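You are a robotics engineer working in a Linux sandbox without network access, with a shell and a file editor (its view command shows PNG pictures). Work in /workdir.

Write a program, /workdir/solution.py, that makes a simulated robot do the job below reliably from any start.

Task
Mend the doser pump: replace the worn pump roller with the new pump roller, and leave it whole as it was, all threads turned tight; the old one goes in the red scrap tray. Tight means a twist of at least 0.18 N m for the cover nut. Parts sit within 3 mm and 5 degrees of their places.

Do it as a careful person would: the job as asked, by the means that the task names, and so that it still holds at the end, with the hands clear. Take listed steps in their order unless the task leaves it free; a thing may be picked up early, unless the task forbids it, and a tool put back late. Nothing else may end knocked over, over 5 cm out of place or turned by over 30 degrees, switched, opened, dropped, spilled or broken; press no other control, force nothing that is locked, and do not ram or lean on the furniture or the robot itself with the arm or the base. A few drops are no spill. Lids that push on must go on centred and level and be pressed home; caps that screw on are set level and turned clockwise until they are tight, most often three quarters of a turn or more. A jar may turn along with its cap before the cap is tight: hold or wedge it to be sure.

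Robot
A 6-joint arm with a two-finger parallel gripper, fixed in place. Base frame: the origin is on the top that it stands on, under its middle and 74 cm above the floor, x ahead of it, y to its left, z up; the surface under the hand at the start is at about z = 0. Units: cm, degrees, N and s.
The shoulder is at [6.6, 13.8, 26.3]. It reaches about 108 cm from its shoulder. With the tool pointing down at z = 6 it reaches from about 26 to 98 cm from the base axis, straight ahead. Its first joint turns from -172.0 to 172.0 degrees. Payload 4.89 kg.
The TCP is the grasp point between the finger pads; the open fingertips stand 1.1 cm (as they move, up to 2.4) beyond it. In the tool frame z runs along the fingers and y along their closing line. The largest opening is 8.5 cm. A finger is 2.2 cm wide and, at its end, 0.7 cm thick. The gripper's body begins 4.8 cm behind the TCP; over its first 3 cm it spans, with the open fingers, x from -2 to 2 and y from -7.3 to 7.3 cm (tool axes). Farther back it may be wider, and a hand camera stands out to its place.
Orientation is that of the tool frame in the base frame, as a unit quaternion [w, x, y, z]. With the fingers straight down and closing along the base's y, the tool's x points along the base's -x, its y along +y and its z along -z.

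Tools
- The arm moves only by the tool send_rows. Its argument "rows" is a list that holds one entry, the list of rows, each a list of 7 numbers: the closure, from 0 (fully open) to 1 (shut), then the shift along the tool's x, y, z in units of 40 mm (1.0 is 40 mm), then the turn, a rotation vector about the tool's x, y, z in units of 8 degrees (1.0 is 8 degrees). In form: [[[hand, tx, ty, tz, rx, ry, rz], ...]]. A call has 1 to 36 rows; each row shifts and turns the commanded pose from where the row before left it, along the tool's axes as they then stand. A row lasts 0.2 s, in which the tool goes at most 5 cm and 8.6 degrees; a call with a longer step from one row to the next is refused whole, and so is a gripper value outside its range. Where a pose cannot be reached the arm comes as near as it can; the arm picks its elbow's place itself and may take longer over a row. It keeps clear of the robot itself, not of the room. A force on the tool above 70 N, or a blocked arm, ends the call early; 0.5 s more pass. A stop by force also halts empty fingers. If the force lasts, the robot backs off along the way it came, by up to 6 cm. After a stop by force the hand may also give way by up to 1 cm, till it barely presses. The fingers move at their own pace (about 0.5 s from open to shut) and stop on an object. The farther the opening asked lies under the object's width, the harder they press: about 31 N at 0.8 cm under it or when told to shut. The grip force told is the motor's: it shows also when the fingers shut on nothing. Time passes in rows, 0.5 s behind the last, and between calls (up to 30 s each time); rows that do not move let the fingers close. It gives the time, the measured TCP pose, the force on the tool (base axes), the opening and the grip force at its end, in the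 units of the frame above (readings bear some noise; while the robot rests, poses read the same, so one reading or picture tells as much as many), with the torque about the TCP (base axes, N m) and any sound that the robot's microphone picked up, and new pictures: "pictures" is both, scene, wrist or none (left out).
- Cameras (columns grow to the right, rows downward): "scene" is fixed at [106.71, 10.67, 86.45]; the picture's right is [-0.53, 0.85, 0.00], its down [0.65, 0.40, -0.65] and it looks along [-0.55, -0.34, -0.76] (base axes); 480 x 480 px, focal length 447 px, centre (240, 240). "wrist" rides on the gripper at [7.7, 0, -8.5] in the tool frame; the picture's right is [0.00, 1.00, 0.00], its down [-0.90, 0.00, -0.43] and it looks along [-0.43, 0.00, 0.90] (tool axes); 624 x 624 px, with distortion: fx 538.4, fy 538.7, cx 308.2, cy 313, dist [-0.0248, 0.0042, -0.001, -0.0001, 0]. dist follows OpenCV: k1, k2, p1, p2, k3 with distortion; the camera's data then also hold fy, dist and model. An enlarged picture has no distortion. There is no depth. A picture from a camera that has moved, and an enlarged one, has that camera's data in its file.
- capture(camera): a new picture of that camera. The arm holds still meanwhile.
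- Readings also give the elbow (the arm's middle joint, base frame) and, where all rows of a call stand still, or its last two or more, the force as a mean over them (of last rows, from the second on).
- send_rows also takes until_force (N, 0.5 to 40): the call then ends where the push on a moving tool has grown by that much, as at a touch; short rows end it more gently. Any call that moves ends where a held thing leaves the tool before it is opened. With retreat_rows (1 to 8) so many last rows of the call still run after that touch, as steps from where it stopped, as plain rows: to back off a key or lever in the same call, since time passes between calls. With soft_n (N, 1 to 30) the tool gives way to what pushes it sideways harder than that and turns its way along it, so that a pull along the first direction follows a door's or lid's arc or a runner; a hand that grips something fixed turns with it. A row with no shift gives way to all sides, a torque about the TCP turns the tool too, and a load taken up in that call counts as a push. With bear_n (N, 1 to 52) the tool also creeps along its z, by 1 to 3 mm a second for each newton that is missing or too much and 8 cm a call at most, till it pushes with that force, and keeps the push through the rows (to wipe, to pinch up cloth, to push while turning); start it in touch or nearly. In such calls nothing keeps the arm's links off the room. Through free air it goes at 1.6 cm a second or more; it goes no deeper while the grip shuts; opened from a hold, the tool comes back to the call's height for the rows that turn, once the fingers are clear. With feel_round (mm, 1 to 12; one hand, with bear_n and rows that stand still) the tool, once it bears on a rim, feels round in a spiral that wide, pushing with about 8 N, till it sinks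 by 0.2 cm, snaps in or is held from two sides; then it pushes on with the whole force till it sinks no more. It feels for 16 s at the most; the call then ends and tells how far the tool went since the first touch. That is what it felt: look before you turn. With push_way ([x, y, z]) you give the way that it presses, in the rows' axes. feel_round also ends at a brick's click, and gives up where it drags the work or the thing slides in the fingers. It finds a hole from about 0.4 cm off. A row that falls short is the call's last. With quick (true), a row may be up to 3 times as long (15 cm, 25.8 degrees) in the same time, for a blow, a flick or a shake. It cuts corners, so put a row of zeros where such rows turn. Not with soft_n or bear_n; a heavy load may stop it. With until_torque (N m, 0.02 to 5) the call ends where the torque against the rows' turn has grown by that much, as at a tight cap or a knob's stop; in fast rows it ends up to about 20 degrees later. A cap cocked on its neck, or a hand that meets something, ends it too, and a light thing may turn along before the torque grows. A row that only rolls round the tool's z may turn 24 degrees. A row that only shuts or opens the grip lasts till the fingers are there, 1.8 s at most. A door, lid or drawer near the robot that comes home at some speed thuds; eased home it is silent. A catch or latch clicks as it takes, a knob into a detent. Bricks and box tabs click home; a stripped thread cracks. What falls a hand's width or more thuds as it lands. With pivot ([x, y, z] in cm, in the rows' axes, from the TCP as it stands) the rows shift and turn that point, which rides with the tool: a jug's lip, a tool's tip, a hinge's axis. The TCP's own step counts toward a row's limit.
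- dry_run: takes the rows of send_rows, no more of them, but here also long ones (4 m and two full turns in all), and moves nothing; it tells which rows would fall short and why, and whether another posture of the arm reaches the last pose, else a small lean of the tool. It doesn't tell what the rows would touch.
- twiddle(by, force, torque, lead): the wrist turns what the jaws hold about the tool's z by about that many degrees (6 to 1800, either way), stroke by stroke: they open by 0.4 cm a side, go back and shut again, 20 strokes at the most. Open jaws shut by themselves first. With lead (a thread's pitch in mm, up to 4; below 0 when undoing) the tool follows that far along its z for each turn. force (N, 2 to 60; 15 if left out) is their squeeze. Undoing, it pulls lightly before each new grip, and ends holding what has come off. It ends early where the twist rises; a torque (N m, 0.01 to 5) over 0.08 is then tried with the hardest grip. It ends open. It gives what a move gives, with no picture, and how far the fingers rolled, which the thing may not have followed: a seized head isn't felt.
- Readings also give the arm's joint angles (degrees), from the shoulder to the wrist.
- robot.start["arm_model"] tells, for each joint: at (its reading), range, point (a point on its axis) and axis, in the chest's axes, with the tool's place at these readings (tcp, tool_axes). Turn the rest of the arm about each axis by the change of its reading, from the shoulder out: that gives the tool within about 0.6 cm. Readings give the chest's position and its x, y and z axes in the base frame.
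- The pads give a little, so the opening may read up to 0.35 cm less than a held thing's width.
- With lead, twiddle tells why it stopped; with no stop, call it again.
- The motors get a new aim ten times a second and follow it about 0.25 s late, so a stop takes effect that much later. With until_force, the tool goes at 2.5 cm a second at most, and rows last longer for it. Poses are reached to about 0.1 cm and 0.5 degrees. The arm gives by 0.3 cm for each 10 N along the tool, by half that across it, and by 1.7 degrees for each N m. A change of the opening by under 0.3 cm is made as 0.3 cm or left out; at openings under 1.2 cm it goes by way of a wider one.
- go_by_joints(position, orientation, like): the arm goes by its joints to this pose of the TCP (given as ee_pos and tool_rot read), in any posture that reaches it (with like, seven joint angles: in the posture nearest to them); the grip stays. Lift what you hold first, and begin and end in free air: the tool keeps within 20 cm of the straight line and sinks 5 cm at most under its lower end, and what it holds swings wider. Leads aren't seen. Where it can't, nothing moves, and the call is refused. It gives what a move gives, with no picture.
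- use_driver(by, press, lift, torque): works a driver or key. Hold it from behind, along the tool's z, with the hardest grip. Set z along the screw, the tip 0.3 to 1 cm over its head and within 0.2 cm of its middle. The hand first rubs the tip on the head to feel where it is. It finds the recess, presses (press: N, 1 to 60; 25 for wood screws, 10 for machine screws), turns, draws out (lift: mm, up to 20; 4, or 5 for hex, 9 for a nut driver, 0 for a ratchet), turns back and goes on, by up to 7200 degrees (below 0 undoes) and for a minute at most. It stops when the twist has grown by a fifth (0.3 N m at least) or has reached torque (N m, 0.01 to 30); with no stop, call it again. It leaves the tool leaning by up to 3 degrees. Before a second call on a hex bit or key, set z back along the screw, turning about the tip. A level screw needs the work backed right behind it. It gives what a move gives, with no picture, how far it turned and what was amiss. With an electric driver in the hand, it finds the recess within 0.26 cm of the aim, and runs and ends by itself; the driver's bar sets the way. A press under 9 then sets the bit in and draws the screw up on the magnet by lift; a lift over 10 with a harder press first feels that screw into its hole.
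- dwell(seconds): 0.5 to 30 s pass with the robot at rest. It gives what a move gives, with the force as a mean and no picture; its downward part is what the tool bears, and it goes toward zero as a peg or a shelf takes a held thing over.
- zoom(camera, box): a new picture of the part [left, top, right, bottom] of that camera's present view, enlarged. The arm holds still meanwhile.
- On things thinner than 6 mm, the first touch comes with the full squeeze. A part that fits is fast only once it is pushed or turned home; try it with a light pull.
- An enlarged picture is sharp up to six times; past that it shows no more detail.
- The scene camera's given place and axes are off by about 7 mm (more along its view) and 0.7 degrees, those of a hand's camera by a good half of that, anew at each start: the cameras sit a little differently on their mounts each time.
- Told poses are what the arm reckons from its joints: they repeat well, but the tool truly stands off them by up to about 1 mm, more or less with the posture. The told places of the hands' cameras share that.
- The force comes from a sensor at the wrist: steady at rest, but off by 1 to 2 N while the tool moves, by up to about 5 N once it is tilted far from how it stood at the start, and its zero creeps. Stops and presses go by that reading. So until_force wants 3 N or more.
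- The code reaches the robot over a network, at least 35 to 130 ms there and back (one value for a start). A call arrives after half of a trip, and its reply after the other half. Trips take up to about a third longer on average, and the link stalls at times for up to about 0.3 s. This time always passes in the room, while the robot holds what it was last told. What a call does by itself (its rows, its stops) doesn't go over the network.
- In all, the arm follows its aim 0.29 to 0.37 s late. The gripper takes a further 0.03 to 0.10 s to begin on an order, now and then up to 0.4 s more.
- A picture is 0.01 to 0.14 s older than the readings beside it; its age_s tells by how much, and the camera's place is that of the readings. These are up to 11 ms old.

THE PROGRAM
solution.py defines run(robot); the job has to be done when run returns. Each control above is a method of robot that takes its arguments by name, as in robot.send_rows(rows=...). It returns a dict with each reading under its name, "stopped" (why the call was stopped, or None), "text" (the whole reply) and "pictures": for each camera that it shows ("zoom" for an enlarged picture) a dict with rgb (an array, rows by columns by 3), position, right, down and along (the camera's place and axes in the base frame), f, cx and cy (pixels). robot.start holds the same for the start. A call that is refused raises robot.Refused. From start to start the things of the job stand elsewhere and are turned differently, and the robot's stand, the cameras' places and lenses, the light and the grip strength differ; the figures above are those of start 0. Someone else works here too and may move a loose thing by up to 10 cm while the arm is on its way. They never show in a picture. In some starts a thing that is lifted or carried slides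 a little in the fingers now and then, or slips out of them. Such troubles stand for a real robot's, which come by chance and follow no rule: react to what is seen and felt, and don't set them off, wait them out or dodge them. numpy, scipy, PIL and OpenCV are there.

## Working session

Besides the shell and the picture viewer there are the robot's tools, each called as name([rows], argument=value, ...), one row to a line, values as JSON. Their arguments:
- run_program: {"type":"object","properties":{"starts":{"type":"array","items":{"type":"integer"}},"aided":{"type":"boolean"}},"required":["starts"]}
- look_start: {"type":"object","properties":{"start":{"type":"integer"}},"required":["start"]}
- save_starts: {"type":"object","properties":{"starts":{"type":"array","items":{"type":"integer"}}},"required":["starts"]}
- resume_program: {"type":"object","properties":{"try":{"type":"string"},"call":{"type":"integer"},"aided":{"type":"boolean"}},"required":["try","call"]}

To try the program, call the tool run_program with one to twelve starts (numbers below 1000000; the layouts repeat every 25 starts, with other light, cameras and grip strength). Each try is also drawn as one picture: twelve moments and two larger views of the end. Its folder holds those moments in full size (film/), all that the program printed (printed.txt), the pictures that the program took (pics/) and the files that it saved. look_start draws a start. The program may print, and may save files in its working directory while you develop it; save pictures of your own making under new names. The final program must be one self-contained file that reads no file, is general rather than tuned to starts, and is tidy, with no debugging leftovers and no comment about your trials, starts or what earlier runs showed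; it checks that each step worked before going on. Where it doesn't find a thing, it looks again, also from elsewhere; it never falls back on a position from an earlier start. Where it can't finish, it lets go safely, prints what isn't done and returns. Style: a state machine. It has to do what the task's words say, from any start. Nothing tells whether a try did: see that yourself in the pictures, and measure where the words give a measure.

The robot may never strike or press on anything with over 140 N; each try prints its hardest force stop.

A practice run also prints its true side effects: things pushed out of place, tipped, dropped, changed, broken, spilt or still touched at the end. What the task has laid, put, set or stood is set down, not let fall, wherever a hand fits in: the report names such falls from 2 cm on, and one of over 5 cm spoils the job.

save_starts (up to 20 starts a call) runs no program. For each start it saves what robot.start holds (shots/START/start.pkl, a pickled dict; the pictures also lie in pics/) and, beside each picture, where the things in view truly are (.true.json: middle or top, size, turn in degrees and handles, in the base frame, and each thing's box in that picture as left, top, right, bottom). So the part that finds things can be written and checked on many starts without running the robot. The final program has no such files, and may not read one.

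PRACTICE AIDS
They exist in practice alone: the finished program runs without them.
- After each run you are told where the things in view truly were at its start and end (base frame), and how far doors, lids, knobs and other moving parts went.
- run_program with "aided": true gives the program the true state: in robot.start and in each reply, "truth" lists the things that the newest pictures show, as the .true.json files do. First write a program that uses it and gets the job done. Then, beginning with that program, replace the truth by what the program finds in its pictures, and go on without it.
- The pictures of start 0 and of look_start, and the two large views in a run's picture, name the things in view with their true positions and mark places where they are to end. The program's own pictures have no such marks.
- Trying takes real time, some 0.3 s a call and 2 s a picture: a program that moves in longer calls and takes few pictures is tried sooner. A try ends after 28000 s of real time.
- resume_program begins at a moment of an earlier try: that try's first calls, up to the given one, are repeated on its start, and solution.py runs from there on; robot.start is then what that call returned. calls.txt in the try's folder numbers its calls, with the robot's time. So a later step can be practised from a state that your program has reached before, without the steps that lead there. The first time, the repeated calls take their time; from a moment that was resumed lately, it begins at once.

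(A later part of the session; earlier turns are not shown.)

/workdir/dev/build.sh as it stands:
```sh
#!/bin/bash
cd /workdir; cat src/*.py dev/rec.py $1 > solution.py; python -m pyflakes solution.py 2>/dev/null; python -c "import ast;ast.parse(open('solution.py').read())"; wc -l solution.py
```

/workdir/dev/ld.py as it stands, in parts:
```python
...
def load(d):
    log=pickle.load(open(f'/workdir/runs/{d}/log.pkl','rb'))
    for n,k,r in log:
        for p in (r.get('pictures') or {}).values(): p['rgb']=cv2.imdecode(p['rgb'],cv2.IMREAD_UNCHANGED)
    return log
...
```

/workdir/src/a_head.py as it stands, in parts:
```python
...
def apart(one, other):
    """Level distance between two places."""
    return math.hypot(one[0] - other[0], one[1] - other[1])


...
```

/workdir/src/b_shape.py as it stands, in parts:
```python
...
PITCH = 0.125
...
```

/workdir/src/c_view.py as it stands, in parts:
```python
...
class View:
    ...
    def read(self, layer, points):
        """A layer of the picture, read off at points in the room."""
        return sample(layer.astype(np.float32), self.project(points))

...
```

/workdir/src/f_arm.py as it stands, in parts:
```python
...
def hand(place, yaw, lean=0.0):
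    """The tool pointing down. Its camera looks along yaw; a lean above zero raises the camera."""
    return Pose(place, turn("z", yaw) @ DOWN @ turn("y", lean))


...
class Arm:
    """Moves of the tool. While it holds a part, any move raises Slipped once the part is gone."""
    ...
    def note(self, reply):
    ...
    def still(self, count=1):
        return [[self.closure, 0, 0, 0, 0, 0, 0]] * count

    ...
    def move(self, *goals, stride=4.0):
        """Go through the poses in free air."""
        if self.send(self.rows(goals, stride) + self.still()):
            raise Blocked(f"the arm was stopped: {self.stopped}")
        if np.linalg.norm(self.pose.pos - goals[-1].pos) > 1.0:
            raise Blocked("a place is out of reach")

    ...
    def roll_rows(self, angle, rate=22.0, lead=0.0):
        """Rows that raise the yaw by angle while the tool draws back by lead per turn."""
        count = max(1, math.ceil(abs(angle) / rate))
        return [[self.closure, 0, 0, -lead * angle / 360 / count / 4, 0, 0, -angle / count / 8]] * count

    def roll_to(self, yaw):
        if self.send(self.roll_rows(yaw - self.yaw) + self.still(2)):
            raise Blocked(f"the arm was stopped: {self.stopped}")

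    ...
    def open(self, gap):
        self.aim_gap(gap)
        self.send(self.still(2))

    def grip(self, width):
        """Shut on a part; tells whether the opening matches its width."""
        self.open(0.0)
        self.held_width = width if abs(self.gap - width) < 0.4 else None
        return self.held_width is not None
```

```bash
cd /workdir && cat dev/ld.py dev/v.py dev/show.py dev/held.py; ls runs; cat runs/010_start0/trace.txt | cut -c1-200
```

```text
import pickle, cv2, numpy as np, json, glob
from PIL import Image
def load(d):
    log=pickle.load(open(f'/workdir/runs/{d}/log.pkl','rb'))
    for n,k,r in log:
        for p in (r.get('pictures') or {}).values(): p['rgb']=cv2.imdecode(p['rgb'],cv2.IMREAD_UNCHANGED)
    return log
def pics(log,cams=('wrist','zoom')):
    out=[]; last=None
    for i,(n,k,r) in enumerate(log):
        if 'ee_pos' in r: last=r
        for c,p in (r.get('pictures') or {}).items():
            if c in cams: out.append(dict(i=i,pic=p,read=last,truth=r.get('truth'),cam=c))
    return out
def mont(ims,cols,size,name='m.png'):
    W=Image.new('RGB',(size*min(cols,len(ims)),size*((len(ims)+cols-1)//cols)))
    for i,x in enumerate(ims): W.paste(Image.fromarray(np.ascontiguousarray(x)).convert('RGB').resize((size,size),Image.LANCZOS),((i%cols)*size,(i//cols)*size))
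    W.save('/workdir/'+name)
import sys,glob; sys.path.insert(0,'/workdir/dev')
from ld import *
for f in sorted(glob.glob('/workdir/src/*.py')): exec(compile(open(f).read(),f,'exec'))
LOG=print
np.set_printoptions(precision=3,suppress=True,linewidth=160)
def toolpose(r):
    q=r['tool_rot']; return Pose(r['ee_pos'],Rotation.from_quat([q[1],q[2],q[3],q[0]]).as_matrix())
def mkview(p,mount=np.zeros(6)):
    if p['cam']=='scene': return View(p['pic'])
    return View(p['pic'],toolpose(p['read']),p['read']['finger_gap'],mount)
def truepump(tr):
    g=lambda n:[t for t in tr if t['name']==n]
    pts=[t['centre'][:2] for t in g('cover nut')+g('pump cover')+g('rotor bridge')+g('worn pump roller')+[t for t in g('pump roller') if t['centre'][2]>5]]
    return Pose([*np.mean(pts,0),0],turn('z',g('doser pump')[0]['yaw']))
def draw(v,items,box=None,k=2):
    im=cv2.resize(v.rgb.astype(np.uint8),None,fx=k,fy=k,interpolation=cv2.INTER_CUBIC)
    for shape,pose in items:
        _,px,_=v.edges(shape,pose)
        for u in px: cv2.circle(im,tuple(np.round(((u+0.5)*k-0.5)*16).astype(int)),16,(255,0,255),-1,cv2.LINE_AA,4)
    if box is not None:
        c=(v.project(np.array(box[0],float))*k).astype(int); h=int(box[1]*k*v.scale(np.array(box[0],float)))
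        im=np.pad(im,((2*h,2*h),(2*h,2*h),(0,0)))[c[1]+h:c[1]+3*h,c[0]+h:c[0]+3*h]
    return im
def oldview(d,n,mount):
    p=json.load(open(f'/workdir/runs/{d}/pics/{n}.json')); p['rgb']=np.array(Image.open(f'/workdir/runs/{d}/pics/{n}.png').convert('RGB')); return View(p,mount=mount)
# show.py run from to [size]: pictures between calls, and a list of the calls
import sys; exec(open('/workdir/dev/v.py').read())
def calls(log,a,b,names=None):
    for i in range(a,min(b+1,len(log))):
        n,k,r=log[i]
        o={x:y for x,y in k.items() if x!='rows'}
        s=f"{i} {n} {len(k['rows'][0]) if 'rows' in k else ''} {o or ''} "
        if 'ee_pos' in r: s+=f"t={r['time']} {r['ee_pos']} yaw {attitude(toolpose(r))[0]:.0f} F{r['contact_force']} M{r['moment']} gap {r['finger_gap']} "
        if r.get('stopped'): s+=r['stopped'][:70]
        if r.get('sound'): s+=' SOUND '+str(r['sound'])
        if names and r.get('truth'): s+=' '.join(f"{t['name']}{t['centre']}y{t['yaw']}t{t['tilt']}" for t in r['truth'] if t['name'] in names)
        print(s)
if __name__=='__main__':
    log=load(sys.argv[1]); a,b=int(sys.argv[2]),int(sys.argv[3]); calls(log,a,b,sys.argv[4:])
    ims=[p['pic']['rgb'] for p in pics(log,('wrist','scene','zoom')) if a<=p['i']<=b]
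    if ims: mont(ims,min(len(ims),4),440)
import sys; exec(open('/workdir/dev/v.py').read())
def held(log):
    out=[]
    for i,(n,k,r) in enumerate(log):
        if 'ee_pos' in r and 2<r['finger_gap']<3.5 and r['finger_force']>10 and r.get('truth'):
            T=toolpose(r); c=[t for t in r['truth'] if 'centre' in t and t['size'][0]<16 and ('roller' in t['name'] or 'nut' in t['name'] or 'cover' in t['name'] or 'bridge' in t['name'])]
            w={2.2:'bridge',2.5:'roller',2.6:'nut',3.4:'pump cover'}; nm=w[min(w,key=lambda a:abs(a-0.02-r['finger_gap']))]
            c=[t for t in c if nm in t['name']]
            if not c: continue
            t=min(c,key=lambda t:np.linalg.norm(T.inverse().apply(t['centre'])-(0,0,2.5))); out.append((i,t['name'],T.inverse().apply(t['centre']),t['tilt'],round(wrap(t['yaw']-attitude(T)[0])),t['centre'][2]))
    return out
if __name__=='__main__':
  for run in sys.argv[1:]:
    log=load(run); last=None
    for h in held(log):
        if last is None or last[1]!=h[1] or np.linalg.norm(last[2]-h[2])>0.17 or abs(last[3]-h[3])>1: print(run,h[0],h[1],np.round(h[2],2),*h[3:]); last=h
002_start0
003_start0
004_start0
005_start0
006_start0
007_start0
008_start0
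009_start0
009_start1
009_start10
009_start11
009_start2
009_start3
009_start4
009_start5
009_start6
009_start7
009_start8
009_start9
010_start0
010_start3
010_start5
  22 survey 0.24 [54.16 -19.27 0.00] -171.67 [0.27 0.02 0.18 -0.01 0.00 0.00] 0.67
  22 spotted new roller 1.00 [[78.42 -17.74 0.85] 0.00]
  22 spot cover [45.16 1.73 0.00] 0.00
  22 spot rotor bridge [44.16 -36.27 0.00] 100.00
  22 spot cover nut 2 [70.16 -9.27 0.00] 0.00
  22 spot cover nut 1 [60.16 -0.27 0.00] 0.00
  22 STEP cover nut 1 loose
  25 pump [-0.02 -0.01] -0.06 0.66
  28 grasped 2.57 [-0.07 -0.06 -0.01] [-1.80 -2.20 1.20]
  50 pull True 0.00 [-2.90 -2.20 0.40]
  57 pull True 0.00 [-4.30 -1.30 1.10]
  64 pull True 0.00 [-1.20 -0.40 0.30]
  71 pull False 0.39 [-0.20 -0.20 -0.10]
  71 off 2399.98
  74 held [0.84 0.68 0.72] [-0.03 -0.00 0.21] [-0.14 2.27 0.00]
  77 set down False True [-0.08 0.01 0.00] [0.10 -0.50 0.50]
  79 STEP cover nut 2 loose
  82 pump [-0.03 0.05] -0.16 0.61
  85 grasped 2.59 [-0.03 -0.05 0.04] [-0.50 -2.80 0.70]
 107 pull True 0.00 [-0.30 -0.10 -0.30]
 114 pull True 0.00 [-1.20 -0.70 0.30]
 121 pull True -0.02 [-0.20 0.20 0.00]
 128 pull False 0.40 [0.10 -0.30 -0.30]
 128 off 2400.51
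 131 held [0.87 0.69 0.84] [-0.05 0.01 0.14] [-0.11 -0.87 -0.00]
 134 set down False True [0.01 -0.05 0.02] [0.30 -0.10 0.80]
 136 STEP cover loose
 138 pump [0.06 0.02] 0.41 0.62
 141 grasped 3.40 [-0.01 -0.02 -0.09] [0.00 0.00 0.50]
 144 held [0.71 0.71 0.44] [0.01 -0.06 -0.06] [-0.06 -0.45 0.01]
 147 set down False True [0.02 -0.01 0.02] [0.00 0.20 0.20]
 149 STEP rotor bridge loose
 151 pump [-0.00 0.02] 0.01 0.85
 154 grasped 2.19 [0.00 -0.05 -0.00] [-2.70 -0.30 1.00]
 157 held [0.78 0.77 0.74] [-0.12 0.04 0.10] [-0.00 -0.18 -0.17]
 160 set down False True [-0.04 -0.04 -0.08] [0.00 -0.20 0.50]
 162 STEP worn roller tray
 164 pump [0.02 0.01] 0.06 0.84
 167 grasped 2.48 [-0.06 0.04 0.03] [-2.90 -1.60 0.60]
 176 held [0.71 0.68 0.82] [0.13 0.02 -0.21] [0.06 -7.79 -0.00]
 179 set down False True [-0.00 0.01 0.41] [-0.50 0.30 -0.40]
 181 STEP new roller pump
 185 examine 0.91 [-0.05 -0.03 -0.05] 0.00
 187 approach 0.90 [-0.02 -0.03 -0.05]
 190 grasped 2.48 [-0.01 0.05 -0.02] [0.00 -0.20 0.00]
 193 held [0.55 0.49 0.47] [-0.01 0.07 0.03] [0.17 -0.42 -0.00]
 193 pump [0.02 -0.01] -0.08 0.78
 194 over [0.03 -0.01 3.75] [-0.12 0.03 0.18]
 195 seat 2.93 [-0.00 -0.05 2.93] [-1.70 -1.60 0.80] stopped in row 10: the force on the tool changed by as much as was asked; the commanded pose now lies on the row's line, as far along as the tool g
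 196 retry new roller does not go on
 198 held [0.75 0.57 0.62] [0.01 0.06 0.06] [0.11 0.02 0.00]
 198 pump [-0.01 0.01] 0.02 0.83
 199 over [0.07 0.08 3.75] [-0.11 0.15 -0.31]
 200 seat 2.80 [0.01 -0.01 2.80] [-0.50 -1.40 0.60] stopped in row 10: the force on the tool changed by as much as was asked; the commanded pose now lies on the row's line, as far along as the tool go
 201 retry new roller does not go on
 203 held [0.78 0.67 0.69] [0.01 0.03 -0.04] [0.00 0.36 0.00]
 203 pump [0.01 -0.00] 0.01 0.83
 204 over [0.04 0.00 3.73] [0.24 0.20 0.25]
 205 seat -0.08 [-0.01 -0.04 -0.08] [0.10 -0.30 0.90] stopped in row 34: the force on the tool changed by as much as was asked; the commanded pose now lies on the row's line, as far along as the tool 
 209 pump [0.01 -0.00] -0.03 0.79
 209 check 0.85 0.83 [0.01 -0.02 -0.08] 0.27
 209 STEP rotor bridge pump
 213 examine 0.78 [-0.03 0.00 0.06] 0.32
 215 approach 0.79 [0.00 0.03 -0.04]
 218 grasped 2.19 [-0.02 0.02 -0.06] [-0.10 -0.40 0.80]
 221 held [0.77 0.53 0.77] [0.02 -0.07 0.07] [-0.14 -0.96 -0.23]
 221 pump [-0.04 -0.00] 0.03 0.86
 222 over [0.02 0.05 1.30] [-0.25 0.03 0.19]
 223 seat -0.10 [0.01 0.02 -0.10] [0.00 0.20 0.60] stopped in row 14: the force on the tool changed by as much as was asked; the commanded pose now lies on the row's line, as far along as the tool got
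 227 pump [0.01 0.02] 0.01 0.79
 227 check 0.72 0.84 [0.01 -0.01 -0.02] 0.61
 227 STEP cover pump
 231 examine 0.84 [0.02 0.09 0.02] 0.36
 233 approach 0.88 [-0.03 0.01 0.00]
 236 grasped 3.40 [-0.02 -0.09 0.03] [0.20 -0.50 0.30]
 239 held [0.80 0.80 0.67] [-0.01 0.07 -0.01] [-0.00 -0.75 0.07]
 239 pump [0.01 -0.00] -0.06 0.67
 240 over [-0.00 -0.01 2.41] [0.15 -0.20 0.10]
 241 seat 0.06 [0.01 -0.02 0.06] [0.10 0.10 0.70] stopped in row 21: the force on the tool changed by as much as was asked; the commanded pose now lies on the row's line, as far along as the tool got
 245 pump [0.01 -0.03] -0.02 0.67
 245 check 0.67 0.74 [0.01 -0.02 -0.00] 0.38
 245 STEP cover nut 1 pump
 249 examine 0.77 [0.02 0.02 0.04] 0.13
 251 approach 0.94 [-0.02 -0.01 -0.03]
 254 grasped 2.57 [0.01 -0.05 0.05] [-0.20 -0.20 1.00]
 257 held [0.76 0.48 0.44] [-0.04 -0.06 0.04] [-0.37 -0.89 -0.00]
 257 pump [-0.01 0.04] 0.09 0.64
 258 over [-0.04 0.02 1.91] [0.12 -0.10 -0.18]
 259 seat 1.25 [0.03 0.01 1.25] [-0.40 -0.10 0.80] stopped in row 8: the force on the tool changed by as much as was asked; the commanded pose now lies on the row's line, as far along as the tool got
 260 retry cover nut 1 does not go on
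 262 held [0.70 0.77 0.56] [-0.97 -0.00 -0.73] [0.02 -25.77 -0.00]
 262 pump [0.01 -0.02] 0.00 0.66
 263 over [0.00 -0.08 1.92] [0.13 0.35 -0.09]
 264 seat 0.88 [0.00 -0.14 0.88] [-0.70 -0.60 1.50] stopped in row 13: the force on the tool changed by as much as was asked; the commanded pose now lies on the row's line, as far along as the tool go
 265 stroke 299.97 False [47.30 -19.38 12.81] [-0.70 -2.20 4.00]
```

View /workdir/start0/pics/000_scene.png

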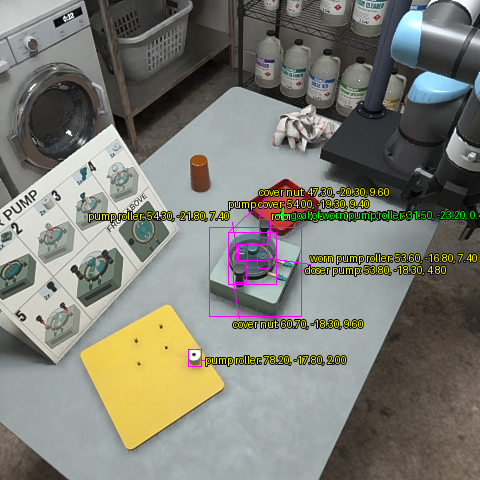

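```bash
cd /workdir && sed -n 255,268p runs/010_start0/calls.txt | cut -c1-200; python dev/show.py 010_start0 252 266 'cover nut' | cut -c1-330
```

```text
255 501.4 s send_rows
256 505.3 s send_rows
257 505.3 s capture
258 506.8 s send_rows
259 509.0 s send_rows
260 510.4 s send_rows
261 512.5 s send_rows
262 512.6 s capture
263 514.6 s send_rows
264 517.8 s send_rows
265 521.8 s send_rows
266 523.5 s send_rows
267 527.4 s send_rows
268 529.2 s send_rows
252 send_rows 3  t=495.5 [60.01, -0.26, 6.98] yaw 75 F[0.0, -0.6, 0.6] M[0.09, -0.03, 0.0] gap 3.81 cover nut[70.0, -9.4, 1.9]y82.0t0 cover nut[59.9, -0.3, 1.9]y92.0t0
253 send_rows 8 {'until_force': 5.0} t=497.7 [60.08, -0.29, 5.04] yaw 75 F[-0.1, -0.3, 0.6] M[0.05, -0.04, 0.0] gap 3.81 cover nut[70.0, -9.4, 1.9]y82.0t0 cover nut[59.9, -0.3, 1.9]y92.0t0
254 send_rows 2  t=499.0 [60.08, -0.29, 5.05] yaw 75 F[-0.2, -0.2, 1.0] M[0.03, -0.04, 0.0] gap 2.57 cover nut[70.0, -9.4, 1.9]y82.0t0 cover nut[60.0, -0.3, 1.9]y91.0t0
255 send_rows 9 {'until_force': 40.0} t=501.4 [60.09, -0.29, 8.67] yaw 75 F[0.4, -0.8, 0.0] M[0.12, 0.03, 0.0] gap 2.57 cover nut[70.0, -9.4, 1.9]y82.0t0 cover nut[60.0, -0.3, 5.5]y91.0t0
256 send_rows 16  t=505.3 [47.39, -20.23, 15.7] yaw 97 F[-0.4, -0.6, 0.1] M[0.07, -0.08, -0.01] gap 2.57 cover nut[70.0, -9.4, 1.9]y82.0t0 cover nut[47.3, -20.2, 12.6]y113.0t0
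257 capture  {'camera': 'wrist'} cover nut[70.0, -9.4, 1.9]y82.0t0 cover nut[47.3, -20.2, 12.6]y113.0t0
258 send_rows 3  t=506.8 [47.35, -20.15, 14.68] yaw 97 F[0.0, -0.3, 0.3] M[0.06, -0.03, 0.0] gap 2.57 cover nut[70.0, -9.4, 1.9]y82.0t0 cover nut[47.3, -20.2, 11.6]y113.0t1
259 send_rows 22 {'until_force': 4.0} t=509.0 [47.42, -20.16, 14.02] yaw 97 F[-0.4, -0.1, 0.8] M[0.01, -0.04, 0.0] gap 2.57 stopped in row 8: the force on the tool changed by as much as was askecover nut[70.0, -9.4, 1.9]y82.0t0 cover nut[47.4, -20.2, 10.9]y113.0t1
260 send_rows 4  t=510.4 [47.42, -20.15, 15.72] yaw 98 F[0.1, -0.1, 0.2] M[0.01, -0.02, -0.02] gap 2.57 cover nut[70.0, -9.4, 1.9]y82.0t0 cover nut[47.4, -20.2, 12.6]y114.0t1
261 send_rows 7  t=512.5 [47.34, -20.17, 15.83] yaw 97 F[0.0, -0.1, 0.1] M[0.03, -0.03, -0.02] gap 2.57 cover nut[70.0, -9.4, 1.9]y82.0t0 cover nut[47.3, -20.2, 12.7]y113.0t1
262 capture  {'camera': 'wrist'} cover nut[70.0, -9.4, 1.9]y82.0t0 cover nut[47.3, -20.2, 12.7]y113.0t1
263 send_rows 6  t=514.6 [47.28, -19.27, 13.97] yaw 97 F[-0.8, 1.4, 1.6] M[-0.05, -0.13, 0.05] gap 2.57 cover nut[70.0, -9.4, 1.9]y82.0t0 cover nut[47.4, -20.6, 11.2]y115.0t26
264 send_rows 22 {'until_force': 4.0} t=517.8 [47.28, -19.33, 12.93] yaw 97 F[-0.7, -0.6, 1.5] M[-0.23, -0.16, 0.07] gap 2.57 stopped in row 13: the force on the tool changed by as much as was askcover nut[70.0, -9.4, 1.9]y82.0t0 cover nut[47.4, -20.7, 10.1]y115.0t27
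265 send_rows 15 {'until_torque': 0.12} t=521.8 [47.3, -19.38, 12.81] yaw -203 F[-0.7, -2.2, 4.0] M[-0.27, -0.17, 0.07] gap 2.57 cover nut[70.0, -9.4, 1.9]y82.0t0 cover nut[47.4, -20.8, 10.0]y175.0t27
266 send_rows 2  t=523.5 [47.3, -19.38, 12.81] yaw -203 F[-1.1, 1.8, 1.8] M[-0.11, -0.14, 0.07] gap 3.65 cover nut[70.0, -9.4, 1.9]y82.0t0 cover nut[48.2, -24.7, 6.9]y-174.0t78
```

```bash
cd /workdir && python dev/show.py 010_start0 26 74 'cover nut' | cut -c1-260 | sed -n '1,4p;24,52p'
```

```text
26 send_rows 3  t=54.7 [47.4, -20.23, 14.68] yaw -203 F[-0.1, -0.1, 0.5] M[0.0, -0.04, 0.02] gap 3.83 cover nut[60.7, -18.3, 9.6]y-172.0t0 cover nut[47.3, -20.3, 9.6]y-172.0t0
27 send_rows 8 {'until_force': 5.0} t=56.9 [47.37, -20.27, 12.65] yaw -203 F[-0.1, -0.3, 0.5] M[0.03, -0.03, 0.01] gap 3.83 cover nut[60.7, -18.3, 9.6]y-172.0t0 cover nut[47.3, -20.3, 9.6]y-172.0t0
28 send_rows 2  t=58.6 [47.34, -20.31, 12.67] yaw -203 F[-1.8, -2.2, 1.2] M[-0.03, 0.02, 0.0] gap 2.57 cover nut[60.7, -18.3, 9.6]y-172.0t0 cover nut[47.2, -20.3, 9.6]y-172.0t0
29 send_rows 15  t=62.2 [47.31, -20.33, 12.75] yaw 97 F[-2.2, -2.4, -2.4] M[-0.03, 0.21, -0.02] gap 2.57 cover nut[60.7, -18.3, 9.6]y-172.0t0 cover nut[47.2, -20.3, 9.7]y128.0t0
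49 send_rows 15  t=107.8 [47.32, -20.31, 13.29] yaw 97 F[-4.9, -3.7, 0.8] M[-0.1, 0.18, -0.03] gap 2.57 cover nut[60.7, -18.3, 9.6]y-172.0t0 cover nut[47.2, -20.2, 10.0]y-111.0t0
50 send_rows 6 {'until_force': 4.0} t=109.1 [47.32, -20.31, 13.29] yaw 97 F[-2.9, -2.2, 0.4] M[-0.01, 0.06, -0.03] gap 2.57 stopped in row 4: the force on the tool changed by as much as was askecover nut[60.7, -18.3, 9.6]y-172.0t0 cover nut[47.2, -20.2, 10.0]y
51 send_rows 2  t=110.1 [47.32, -20.31, 13.29] yaw 97 F[-2.7, -2.1, 0.2] M[-0.02, 0.07, -0.02] gap 2.57 cover nut[60.7, -18.3, 9.6]y-172.0t0 cover nut[47.2, -20.2, 10.0]y-111.0t0
52 send_rows 2  t=111.4 [47.42, -20.26, 13.29] yaw 97 F[0.2, 0.1, 0.1] M[-0.03, 0.0, -0.01] gap 3.65 cover nut[60.7, -18.3, 9.6]y-172.0t0 cover nut[47.2, -20.2, 10.0]y-111.0t0
53 send_rows 16  t=115.2 [47.42, -20.27, 13.26] yaw -203 F[0.2, -0.3, 0.1] M[0.04, 0.01, -0.01] gap 3.65 cover nut[60.7, -18.3, 9.6]y-172.0t0 cover nut[47.2, -20.2, 10.0]y-111.0t0
54 send_rows 3  t=116.5 [47.42, -20.26, 13.26] yaw -203 F[0.1, -0.4, 0.3] M[0.06, -0.01, 0.0] gap 3.65 cover nut[60.7, -18.3, 9.6]y-172.0t0 cover nut[47.2, -20.2, 10.0]y-111.0t0
55 send_rows 2  t=117.8 [47.4, -20.31, 13.27] yaw -203 F[-0.8, -2.5, 0.6] M[-0.02, 0.04, -0.01] gap 2.59 cover nut[60.7, -18.3, 9.6]y-172.0t0 cover nut[47.2, -20.2, 10.0]y-111.0t0
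56 send_rows 15  t=121.4 [47.3, -20.36, 13.37] yaw 97 F[-5.4, -2.7, 0.3] M[-0.09, 0.1, -0.03] gap 2.59 cover nut[60.7, -18.3, 9.6]y-172.0t0 cover nut[47.2, -20.2, 10.1]y-171.0t0
57 send_rows 6 {'until_force': 4.0} t=122.5 [47.3, -20.35, 13.37] yaw 97 F[-4.3, -1.3, 1.1] M[0.02, -0.1, -0.03] gap 2.59 stopped in row 3: the force on the tool changed by as much as was askecover nut[60.7, -18.3, 9.6]y-172.0t0 cover nut[47.2, -20.2, 10.1]y-1
58 send_rows 2  t=123.5 [47.3, -20.37, 13.37] yaw 97 F[-3.3, -1.5, 0.2] M[-0.16, 0.09, 0.02] gap 2.59 cover nut[60.7, -18.3, 9.6]y-172.0t0 cover nut[47.2, -20.2, 10.1]y-171.0t0
59 send_rows 2  t=124.8 [47.44, -20.24, 13.34] yaw 96 F[-0.2, -0.1, 0.2] M[0.01, -0.05, -0.01] gap 3.65 cover nut[60.7, -18.3, 9.6]y-172.0t0 cover nut[47.2, -20.2, 10.1]y-171.0t0
60 send_rows 16  t=128.7 [47.45, -20.24, 13.31] yaw -203 F[-0.2, 0.0, 0.2] M[0.0, -0.06, -0.01] gap 3.65 cover nut[60.7, -18.3, 9.6]y-172.0t0 cover nut[47.2, -20.2, 10.1]y-171.0t0
61 send_rows 3  t=129.9 [47.38, -20.31, 13.32] yaw -203 F[-0.3, 0.0, 0.6] M[-0.01, -0.07, 0.0] gap 3.65 cover nut[60.7, -18.3, 9.6]y-172.0t0 cover nut[47.2, -20.2, 10.1]y-171.0t0
62 send_rows 2  t=131.2 [47.38, -20.29, 13.33] yaw -203 F[-0.3, 0.7, 1.0] M[0.01, -0.06, 0.02] gap 2.57 cover nut[60.7, -18.3, 9.6]y-172.0t0 cover nut[47.2, -20.2, 10.1]y-171.0t0
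63 send_rows 15  t=134.8 [47.3, -20.33, 13.43] yaw 97 F[-2.4, -2.1, -0.8] M[-0.01, -0.11, 0.0] gap 2.57 cover nut[60.7, -18.3, 9.6]y-172.0t0 cover nut[47.2, -20.2, 10.2]y129.0t0
64 send_rows 6 {'until_force': 4.0} t=135.9 [47.29, -20.33, 13.43] yaw 97 F[-1.2, -0.4, 0.3] M[0.05, -0.1, 0.03] gap 2.57 stopped in row 3: the force on the tool changed by as much as was askecover nut[60.7, -18.3, 9.6]y-172.0t0 cover nut[47.2, -20.2, 10.2]y12
65 send_rows 2  t=137.0 [47.3, -20.33, 13.43] yaw 97 F[-4.0, -2.1, 0.1] M[0.05, -0.12, 0.0] gap 2.57 cover nut[60.7, -18.3, 9.6]y-172.0t0 cover nut[47.2, -20.2, 10.2]y129.0t0
66 send_rows 2  t=138.7 [47.29, -20.33, 13.43] yaw 97 F[-0.3, -0.2, 0.0] M[0.03, -0.07, 0.0] gap 3.65 cover nut[60.7, -18.3, 9.6]y-172.0t0 cover nut[47.2, -20.2, 10.2]y129.0t0
67 send_rows 16  t=142.5 [47.38, -20.28, 13.39] yaw -203 F[0.0, -0.4, -0.1] M[0.05, 0.0, 0.0] gap 3.65 cover nut[60.7, -18.3, 9.6]y-172.0t0 cover nut[47.2, -20.2, 10.2]y129.0t0
68 send_rows 3  t=143.8 [47.38, -20.27, 13.38] yaw -203 F[0.1, -0.1, 0.0] M[0.02, 0.01, 0.0] gap 3.65 cover nut[60.7, -18.3, 9.6]y-172.0t0 cover nut[47.2, -20.2, 10.2]y129.0t0
69 send_rows 2  t=145.0 [47.37, -20.27, 13.48] yaw -203 F[-1.1, -0.8, -0.1] M[0.0, 0.02, -0.01] gap 2.57 cover nut[60.7, -18.3, 9.6]y-172.0t0 cover nut[47.2, -20.2, 10.2]y129.0t0
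70 send_rows 15  t=148.7 [47.37, -20.22, 13.55] yaw 97 F[-3.1, -1.2, 0.5] M[0.01, 0.03, 0.0] gap 2.57 cover nut[60.7, -18.3, 9.6]y-172.0t0 cover nut[47.3, -20.1, 10.3]y69.0t2
71 send_rows 6 {'until_force': 4.0} t=150.5 [47.37, -20.25, 13.94] yaw 97 F[-0.2, -0.2, -0.1] M[0.01, -0.03, -0.01] gap 2.57 cover nut[60.7, -18.3, 9.6]y-172.0t0 cover nut[47.3, -20.2, 10.7]y69.0t2
72 send_rows 9 {'until_force': 40.0} t=153.0 [47.42, -20.21, 17.57] yaw 97 F[0.1, -0.1, -0.2] M[0.03, -0.01, -0.01] gap 2.57 cover nut[60.7, -18.3, 9.6]y-172.0t0 cover nut[47.3, -20.1, 14.3]y69.0t2
73 send_rows 14  t=156.5 [60.11, -0.31, 10.03] yaw 120 F[-0.4, -0.5, 0.4] M[0.07, -0.09, 0.0] gap 2.57 cover nut[60.7, -18.3, 9.6]y-172.0t0 cover nut[60.0, -0.3, 6.8]y92.0t2
74 capture  {'camera': 'wrist'} cover nut[60.7, -18.3, 9.6]y-172.0t0 cover nut[60.0, -0.3, 6.8]y92.0t2
```

```bash
cd /workdir && cat > dev/x1.py <<'EOF'
def _tr(r,name='cover nut',near=None):
    t=[t for t in r.get('truth') or [] if t['name']==name and 'centre' in t]
    if near is not None: t=sorted(t,key=lambda t:apart(t['centre'],near))[:1]
    return [(x['centre'],x['yaw'],x['tilt']) for x in t]
def _p(tag,r,name='cover nut'):
    print(tag,r['time'],r['ee_pos'],r['contact_force'],r['moment'],r['finger_gap'],_tr(r,name,r['ee_pos']),(r['stopped'] or '')[:200],r.get('sound') or '')
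def _run(robot):
    arm=Arm(robot); arm.closure=1.0
    r=robot.send_rows(rows=[arm.still(2)],pictures='wrist'); _p('still',r)
    r=robot.send_rows(rows=[arm.still(3)],bear_n=10,feel_round=3); _p('feel',r); print(r['text'][:900]); arm.note(r)
    r=robot.send_rows(rows=[arm.still(2)]); _p('still',r); arm.note(r)
    print(robot.dry_run(rows=[[[1,0,0,-0.5,0,0,0]]])['text'])
    print(robot.dry_run(rows=[[[1,0,0,-0.5,0,0,0],[1,30,0,0,0,0,0]]]))
    for k in range(9):
        r=robot.send_rows(rows=[arm.roll_rows(-300,22,PITCH)+arm.still()],until_torque=0.12); _p(f'stroke{k}',r); arm.note(r)
        if r['stopped']: break
        arm.open(3.6); arm.roll_to(97); arm.move(hand(arm.pose.pos,97)); arm.grip(2.6)
EOF
dev/build.sh dev/x1.py
```

```text
1349 solution.py
```

resume_program(try="010_start0", call=259, aided=true)

```text
start 0: the program ran to its end; ended at 598 s after 41 calls; force stops 0; side effects: doser pump nut is still touched; picture: runs/011_start0/film.png
truly, at the start (base frame, cm): doser pump middle [53.8, -18.3, 4.8], turned -172.0 degrees; pump roller middle [78.2, -17.8, 2.0], turned 27.0 degrees; pump roller middle [54.3, -21.8, 7.4], turned -172.0 degrees; rotor bridge middle [54.0, -19.3, 9.7], turned -172.0 degrees; pump cover middle [54.0, -19.3, 9.4], turned -172.0 degrees; cover nut middle [60.7, -18.3, 9.6], turned -172.0 degrees; cover nut middle [47.3, -20.3, 9.6], turned -172.0 degrees; worn pump roller middle [53.6, -16.8, 7.4], turned -172.0 degrees; doser scrap tray top [31.5, -23.2, 0.4], turned 164.0 degrees
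truly, at the end (base frame, cm): doser pump middle [53.8, -18.3, 4.8], turned -172.0 degrees; pump roller middle [53.6, -16.8, 7.4], turned -41.0 degrees; pump roller middle [54.2, -21.7, 7.4], turned -172.0 degrees; rotor bridge middle [53.9, -19.3, 9.7], turned -173.0 degrees; pump cover middle [53.9, -19.2, 9.4], turned -172.0 degrees; cover nut middle [70.0, -9.4, 1.9], turned 82.0 degrees; cover nut middle [47.2, -20.2, 9.6], turned 161.0 degrees; worn pump roller middle [31.5, -23.3, 1.6], turned -91.0 degrees; doser scrap tray top [31.5, -23.2, 0.4], turned 164.0 degrees; red scrap tray middle [31.5, -23.2, 1.5], turned 164.0 degrees; amber cup middle [35.5, -47.0, 4.6], turned -4.0 degrees; yellow parts board middle [84.6, -24.1, 1.1], turned 157.0 degrees; doser pump leaflet middle [73.0, -51.0, 13.3], turned -179.0 degrees
t_top_z': [6.2, 8.6]}, {'name': 'pump roller', 'centre': [54.3, -21.8, 7.4], 'size': [2.5, 2.5, 2.4], 'yaw': -172.0, 'tilt': 0, 'foot_top_z': [6.2, 8.6]}, {'name': 'rotor bridge', 'centre': [54.0, -19.3, 9.7], 'size': [2.2, 6.8, 2.1], 'yaw': -172.0, 'tilt': 0, 'foot_top_z': [8.6, 10.7]}, {'name': 'pump cover', 'centre': [54.0, -19.4, 9.4], 'size': [15.6, 10.4, 4.4], 'yaw': -172.0, 'tilt': 0, 'foot_top_z': [7.2, 11.6]}, {'name': 'cover nut', 'centre': [70.0, -9.4, 1.9], 'size': [2.6, 2.6, 3.8], 'yaw': 82.0, 'tilt': 0, 'foot_top_z': [0.0, 3.9]}, {'name': 'cover nut', 'centre': [47.2, -20.2, 10.2], 'size': [2.6, 2.6, 3.8], 'yaw': 113.0, 'tilt': 0, 'foot_top_z': [8.3, 12.2]}, {'name': 'worn pump roller', 'centre': [31.5, -23.3, 1.6], 'size': [2.5, 2.5, 2.4], 'yaw': -91.0, 'tilt': 0, 'foot_top_z': [0.4, 2.8]}, {'name': 'doser scrap tray', 'top': [31.5, -23.2, 0.4], 'size': [14.4, 12.4], 'yaw': 164.0}, {'name': 'red scrap tray', 'centre': [31.5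, -23.2, 1.5], 'size': [15.0, 13.0, 3.0], 'yaw': 164.0, 'tilt': 0, 'foot_top_z': [0.0, 3.0]}, {'name': 'amber cup', 'centre': [35.5, -47.0, 4.6], 'size': [5.6, 5.6, 9.2], 'yaw': -4.0, 'tilt': 0, 'foot_top_z': [0.0, 9.2]}, {'name': 'yellow parts board', 'centre': [84.6, -24.1, 1.1], 'size': [21.0, 23.0, 2.2], 'yaw': 157.0, 'tilt': 0, 'foot_top_z': [0.0, 2.2]}, {'name': 'doser pump leaflet', 'centre': [73.0, -51.0, 13.3], 'size': [42.0, 19.3, 26.5], 'yaw': -179.0, 'tilt': 0, 'foot_top_z': [0.0, 26.5]}], 'pictures': {}}
stroke0 520.9 [47.23, -20.19, 13.24] [-0.8, 0.8, 3.2] [0.09, 0.07, 0.03] 2.57 [([47.2, -20.2, 10.1], 171.0, 0)]  
stroke1 532.2 [47.23, -20.22, 13.17] [0.0, 0.1, 3.6] [-0.17, -0.12, 0.03] 2.57 [([47.2, -20.2, 10.1], -129.0, 0)]  
stroke2 543.5 [47.24, -20.2, 12.96] [-0.7, 0.1, 3.3] [0.04, -0.01, 0.02] 2.59 [([47.2, -20.2, 10.0], -69.0, 0)]  
stroke3 554.8 [47.25, -20.21, 12.86] [-0.5, 0.6, 2.7] [0.0, 0.0, 0.02] 2.57 [([47.2, -20.2, 9.9], -9.0, 0)]  
stroke4 566.5 [47.24, -20.21, 12.71] [-0.5, -0.2, 3.9] [0.04, -0.04, 0.01] 2.57 [([47.2, -20.2, 9.8], 51.0, 0)]  
stroke5 577.8 [47.22, -20.18, 12.51] [-0.1, -0.4, 0.6] [0.08, -0.02, 0.04] 2.59 [([47.2, -20.2, 9.7], 111.0, 0)]  
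stroke6 589.0 [47.2, -20.17, 12.4] [-0.7, -0.8, 3.0] [0.23, 0.07, 0.02] 2.57 [([47.2, -20.2, 9.6], 170.0, 0)]  
stroke7 597.6 [47.23, -20.2, 12.38] [0.3, -1.5, 0.9] [0.12, -0.06, -0.01] 2.57 [([47.2, -20.2, 9.6], 160.0, 0)] stopped in row 3: the torque grew by the amount asked; the commanded pose is now the measured one 
real 206 retries 0
```

```bash
cd /workdir && sed -e "s/, 'truth'.*//" runs/011_start0/printed.txt | head -30 | cut -c1-1000; python - <<'EOF'
exec(open('/workdir/dev/v.py').read())
log=load('011_start0')
for i,(n,k,r) in enumerate(log[:7]):
    print(i,n,{a:b for a,b in r.items() if a not in('truth','pictures','text','arm_model')} if n=='dry_run' else '')
EOF
```

```text
still 510.0 [47.41, -20.14, 14.01] [-0.5, -0.1, 0.6] [0.01, -0.04, 0.0] 2.57 [([47.4, -20.2, 10.9], 113.0, 1)]  
feel 516.1 [47.24, -20.17, 13.35] [-0.7, -0.1, 1.3] [0.01, -0.07, 0.01] 2.57 [([47.2, -20.2, 10.2], 113.0, 0)] stopped in row 3: it sank and bears again, or is held from two sides; the commanded pose is now the measured one 
time: 516.1
ee_pos: [47.24, -20.17, 13.35]
tool_rot: [0.006, 0.749, -0.663, 0.012]
contact_force: [-0.7, -0.1, 1.3]
mean force: [-0.78, 0.14, 7.3]
moment: [0.01, -0.07, 0.01]
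finger_gap: 2.57
finger_force: 30.7
joint angles: [-42.6, 12.1, 0.0, 129.2, 142.6, 90.7, -139.7]
elbow: [12.99, -5.5, 67.91]
joints allow a turn about the tool's z of: [310.0, -30.0]
the tool went since the first touch: [-0.1, 0.01, -0.01]
chest position: [-0.01, -0.02, 26.31]
chest axes: [[1.0, 0.0, 0.0], [0.0, 1.0, 0.0], [0.0, 0.0, 1.0]]
stopped in row 3: it sank and bears again, or is held from two sides; the commanded pose is now the measured one
still 517.2 [47.24, -20.17, 13.35] [-0.5, -0.4, 0.4] [0.0, -0.04, 0.02] 2.57 [([47.2, -20.2, 10.2], 113.0, 0)]  
every row is in reach
{'stopped': None, 'text': 'would fall short: row 2 (row 2: joint 3 at its end (1 is at the shoulder); short by 61.2 cm and 0.0 degrees; no clear posture reaches the last pose from here)', 'would fall short': 'row 2 (row 2: joint 3 at its end (1 is at the shoulder); short by 61.2 cm and 0.0 degrees; no clear posture reaches the last pose from here)'
stroke0 520.9 [47.23, -20.19, 13.24] [-0.8, 0.8, 3.2] [0.09, 0.07, 0.03] 2.57 [([47.2, -20.2, 10.1], 171.0, 0)]  
stroke1 532.2 [47.23, -20.22, 13.17] [0.0, 0.1, 3.6] [-0.17, -0.12, 0.03] 2.57 [([47.2, -20.2, 10.1], -129.0, 0)]  
stroke2 543.5 [47.24, -20.2, 12.96] [-0.7, 0.1, 3.3] [0.04, -0.01, 0.02] 2.59 [([47.2, -20.2, 10.0], -69.0, 0)]  
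stroke3 554.8 [47.25, -20.21, 12.86] [-0.5, 0.6, 2.7] [0.0, 0.0, 0.02] 2.57 [([47.2, -20.2, 9.9], -9.0, 0)]  
stroke4 566.5 [47.24, -20.21, 12.71] [-0.5, -0.2, 3.9] [0.04, -0.04, 0.01] 2.57 [([47.2, -20.2, 9.8], 51.0, 0)]  
stroke5 577.8 [47.22, -20.18, 12.51] [-0.1, -0.4, 0.6] [0.08, -0.02, 0.04] 2.59 [([47.2, -20.2, 9.7], 111.0, 0)]  
stroke6 589.0 [47.2, -20.17, 12.4] [-0.7, -0.8, 3.0] [0.23, 0.07, 0.02] 2.57 [([47.2, -20.2, 9.6], 170.0, 0)]  
stroke7 597.6 [47.23, -20.2, 12.38] [0.3, -1.5, 0.9] [0.12, -0.06, -0.01] 2.57 [([47.2, -20.2, 9.6], 160.0, 0)] stopped in row 3: the torque grew by the amount asked; the commanded pose is now the measured one 
real 206 retries 0
0 start 
1 send_rows 
2 send_rows 
3 send_rows 
4 dry_run {'stopped': None, 'every row is in reach': '', 'real': 1798513121.055637}
5 dry_run {'stopped': None, 'would fall short': 'row 2 (row 2: joint 3 at its end (1 is at the shoulder); short by 61.2 cm and 0.0 degrees; no clear posture reaches the last pose from here)', 'real': 1798513121.4561372}
6 send_rows 
```

```bash
cd /workdir && python - <<'EOF'
exec(open('/workdir/dev/v.py').read())
log=load('010_start0')
m=log[0][2]['arm_model']
print(m if len(str(m))<2500 else str(m)[:2500])
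EOF
cat dev/t4.py | head -50
```

```text
{'at': [-2.43, -11.59, 0.0, 125.94, 114.45, 89.91, -2.61], 'range': [[-170.0, 170.0], [-95.0, 112.0], [0.0, 0.0], [2.0, 164.0], [-66.0, 273.0], [-170.0, 170.0], [-175.0, 175.0]], 'point': [[6.0, 0.0, 0.0], [6.58, 13.79, 0.0], [6.58, 13.79, 0.0], [-2.5, 1.06, 41.64], [33.18, -0.45, 25.48], [33.72, 12.24, 25.48], [43.73, 11.83, 15.49]], 'axis': [[0.0, 0.0, 1.0], [0.0423, 0.9991, 0.0], [0.0, 0.0, 0.0], [0.0423, 0.9991, 0.0], [-0.0423, -0.9991, 0.0], [-0.9991, 0.0423, -0.0018], [0.0018, 0.0014, -1.0]], 'slides': [False, False, False, False, False, False, False], 'tcp': [43.75, 11.85, 1.29], 'tool_axes': [[-1.0, -0.0033, -0.0018], [-0.0033, 1.0, 0.0014], [0.0018, 0.0014, -1.0]]}
exec(open('/workdir/dev/v.py').read())
import time,types
WHOLE=HOUSING+NUT.shape.at(6.8,0,7.7)+NUT.shape.at(-6.8,0,7.7)+COVER.shape.at(0,0,7.2)
HEADS=Shape([(x,0,1.295,10.3,11.53) for x in (6.8,-6.8)])
out={}
for s in range(12):
    log=load(f'009_start{s}'); P=pics(log); tp=truepump(log[0][2]['truth']); V=[mkview(p) for p in P[1:9]]
    cast=np.median([(g:=table_grey(v.rgb))/g.mean() for v in V[:4]],0)
    for v in V: v.cast=cast
    t=time.time(); a,p0=search_pump(View(log[0][2]['pictures']['scene']),(55,0),65)
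    R=[search_pump(v,p0.pos,15) for v in V[:4]]
    pose=Pose(np.mean([p.pos for _,p in R],0),turn('z',bearing(sum(p.rot[:,0] for _,p in R))))
    e=(pose.pos-tp.pos)[:2],round(wrap(pose.yaw-tp.yaw))
    pose,m=fit(HEADS,pose,V[:4],[1,1,0,0,0,5],reach=1.0,mount=np.zeros(6))
    pose,m=fit(HEADS,pose,V,[1,1,0,0,0,5],reach=0.6,mount=m)
    p2,m2=fit(WHOLE,pose,V,[1,1,0,0,0,3],reach=0.15,mount=m)
    print(s,f'{a:.2f}',np.round([r[0] for r in R],2),*e,(p2.pos-tp.pos)[:2],round(wrap(p2.yaw-tp.yaw),2),m2[:3]-m[:3],np.degrees(m2[3:]-m[3:]),f'{support(HEADS,p2,V):.2f} {support(WHOLE,p2,V):.2f} {time.time()-t:.0f}s')
    out[s]=(p2.pos,p2.rot,m2,cast)
pickle.dump(out,open('/workdir/dev/cal.pkl','wb'))
```

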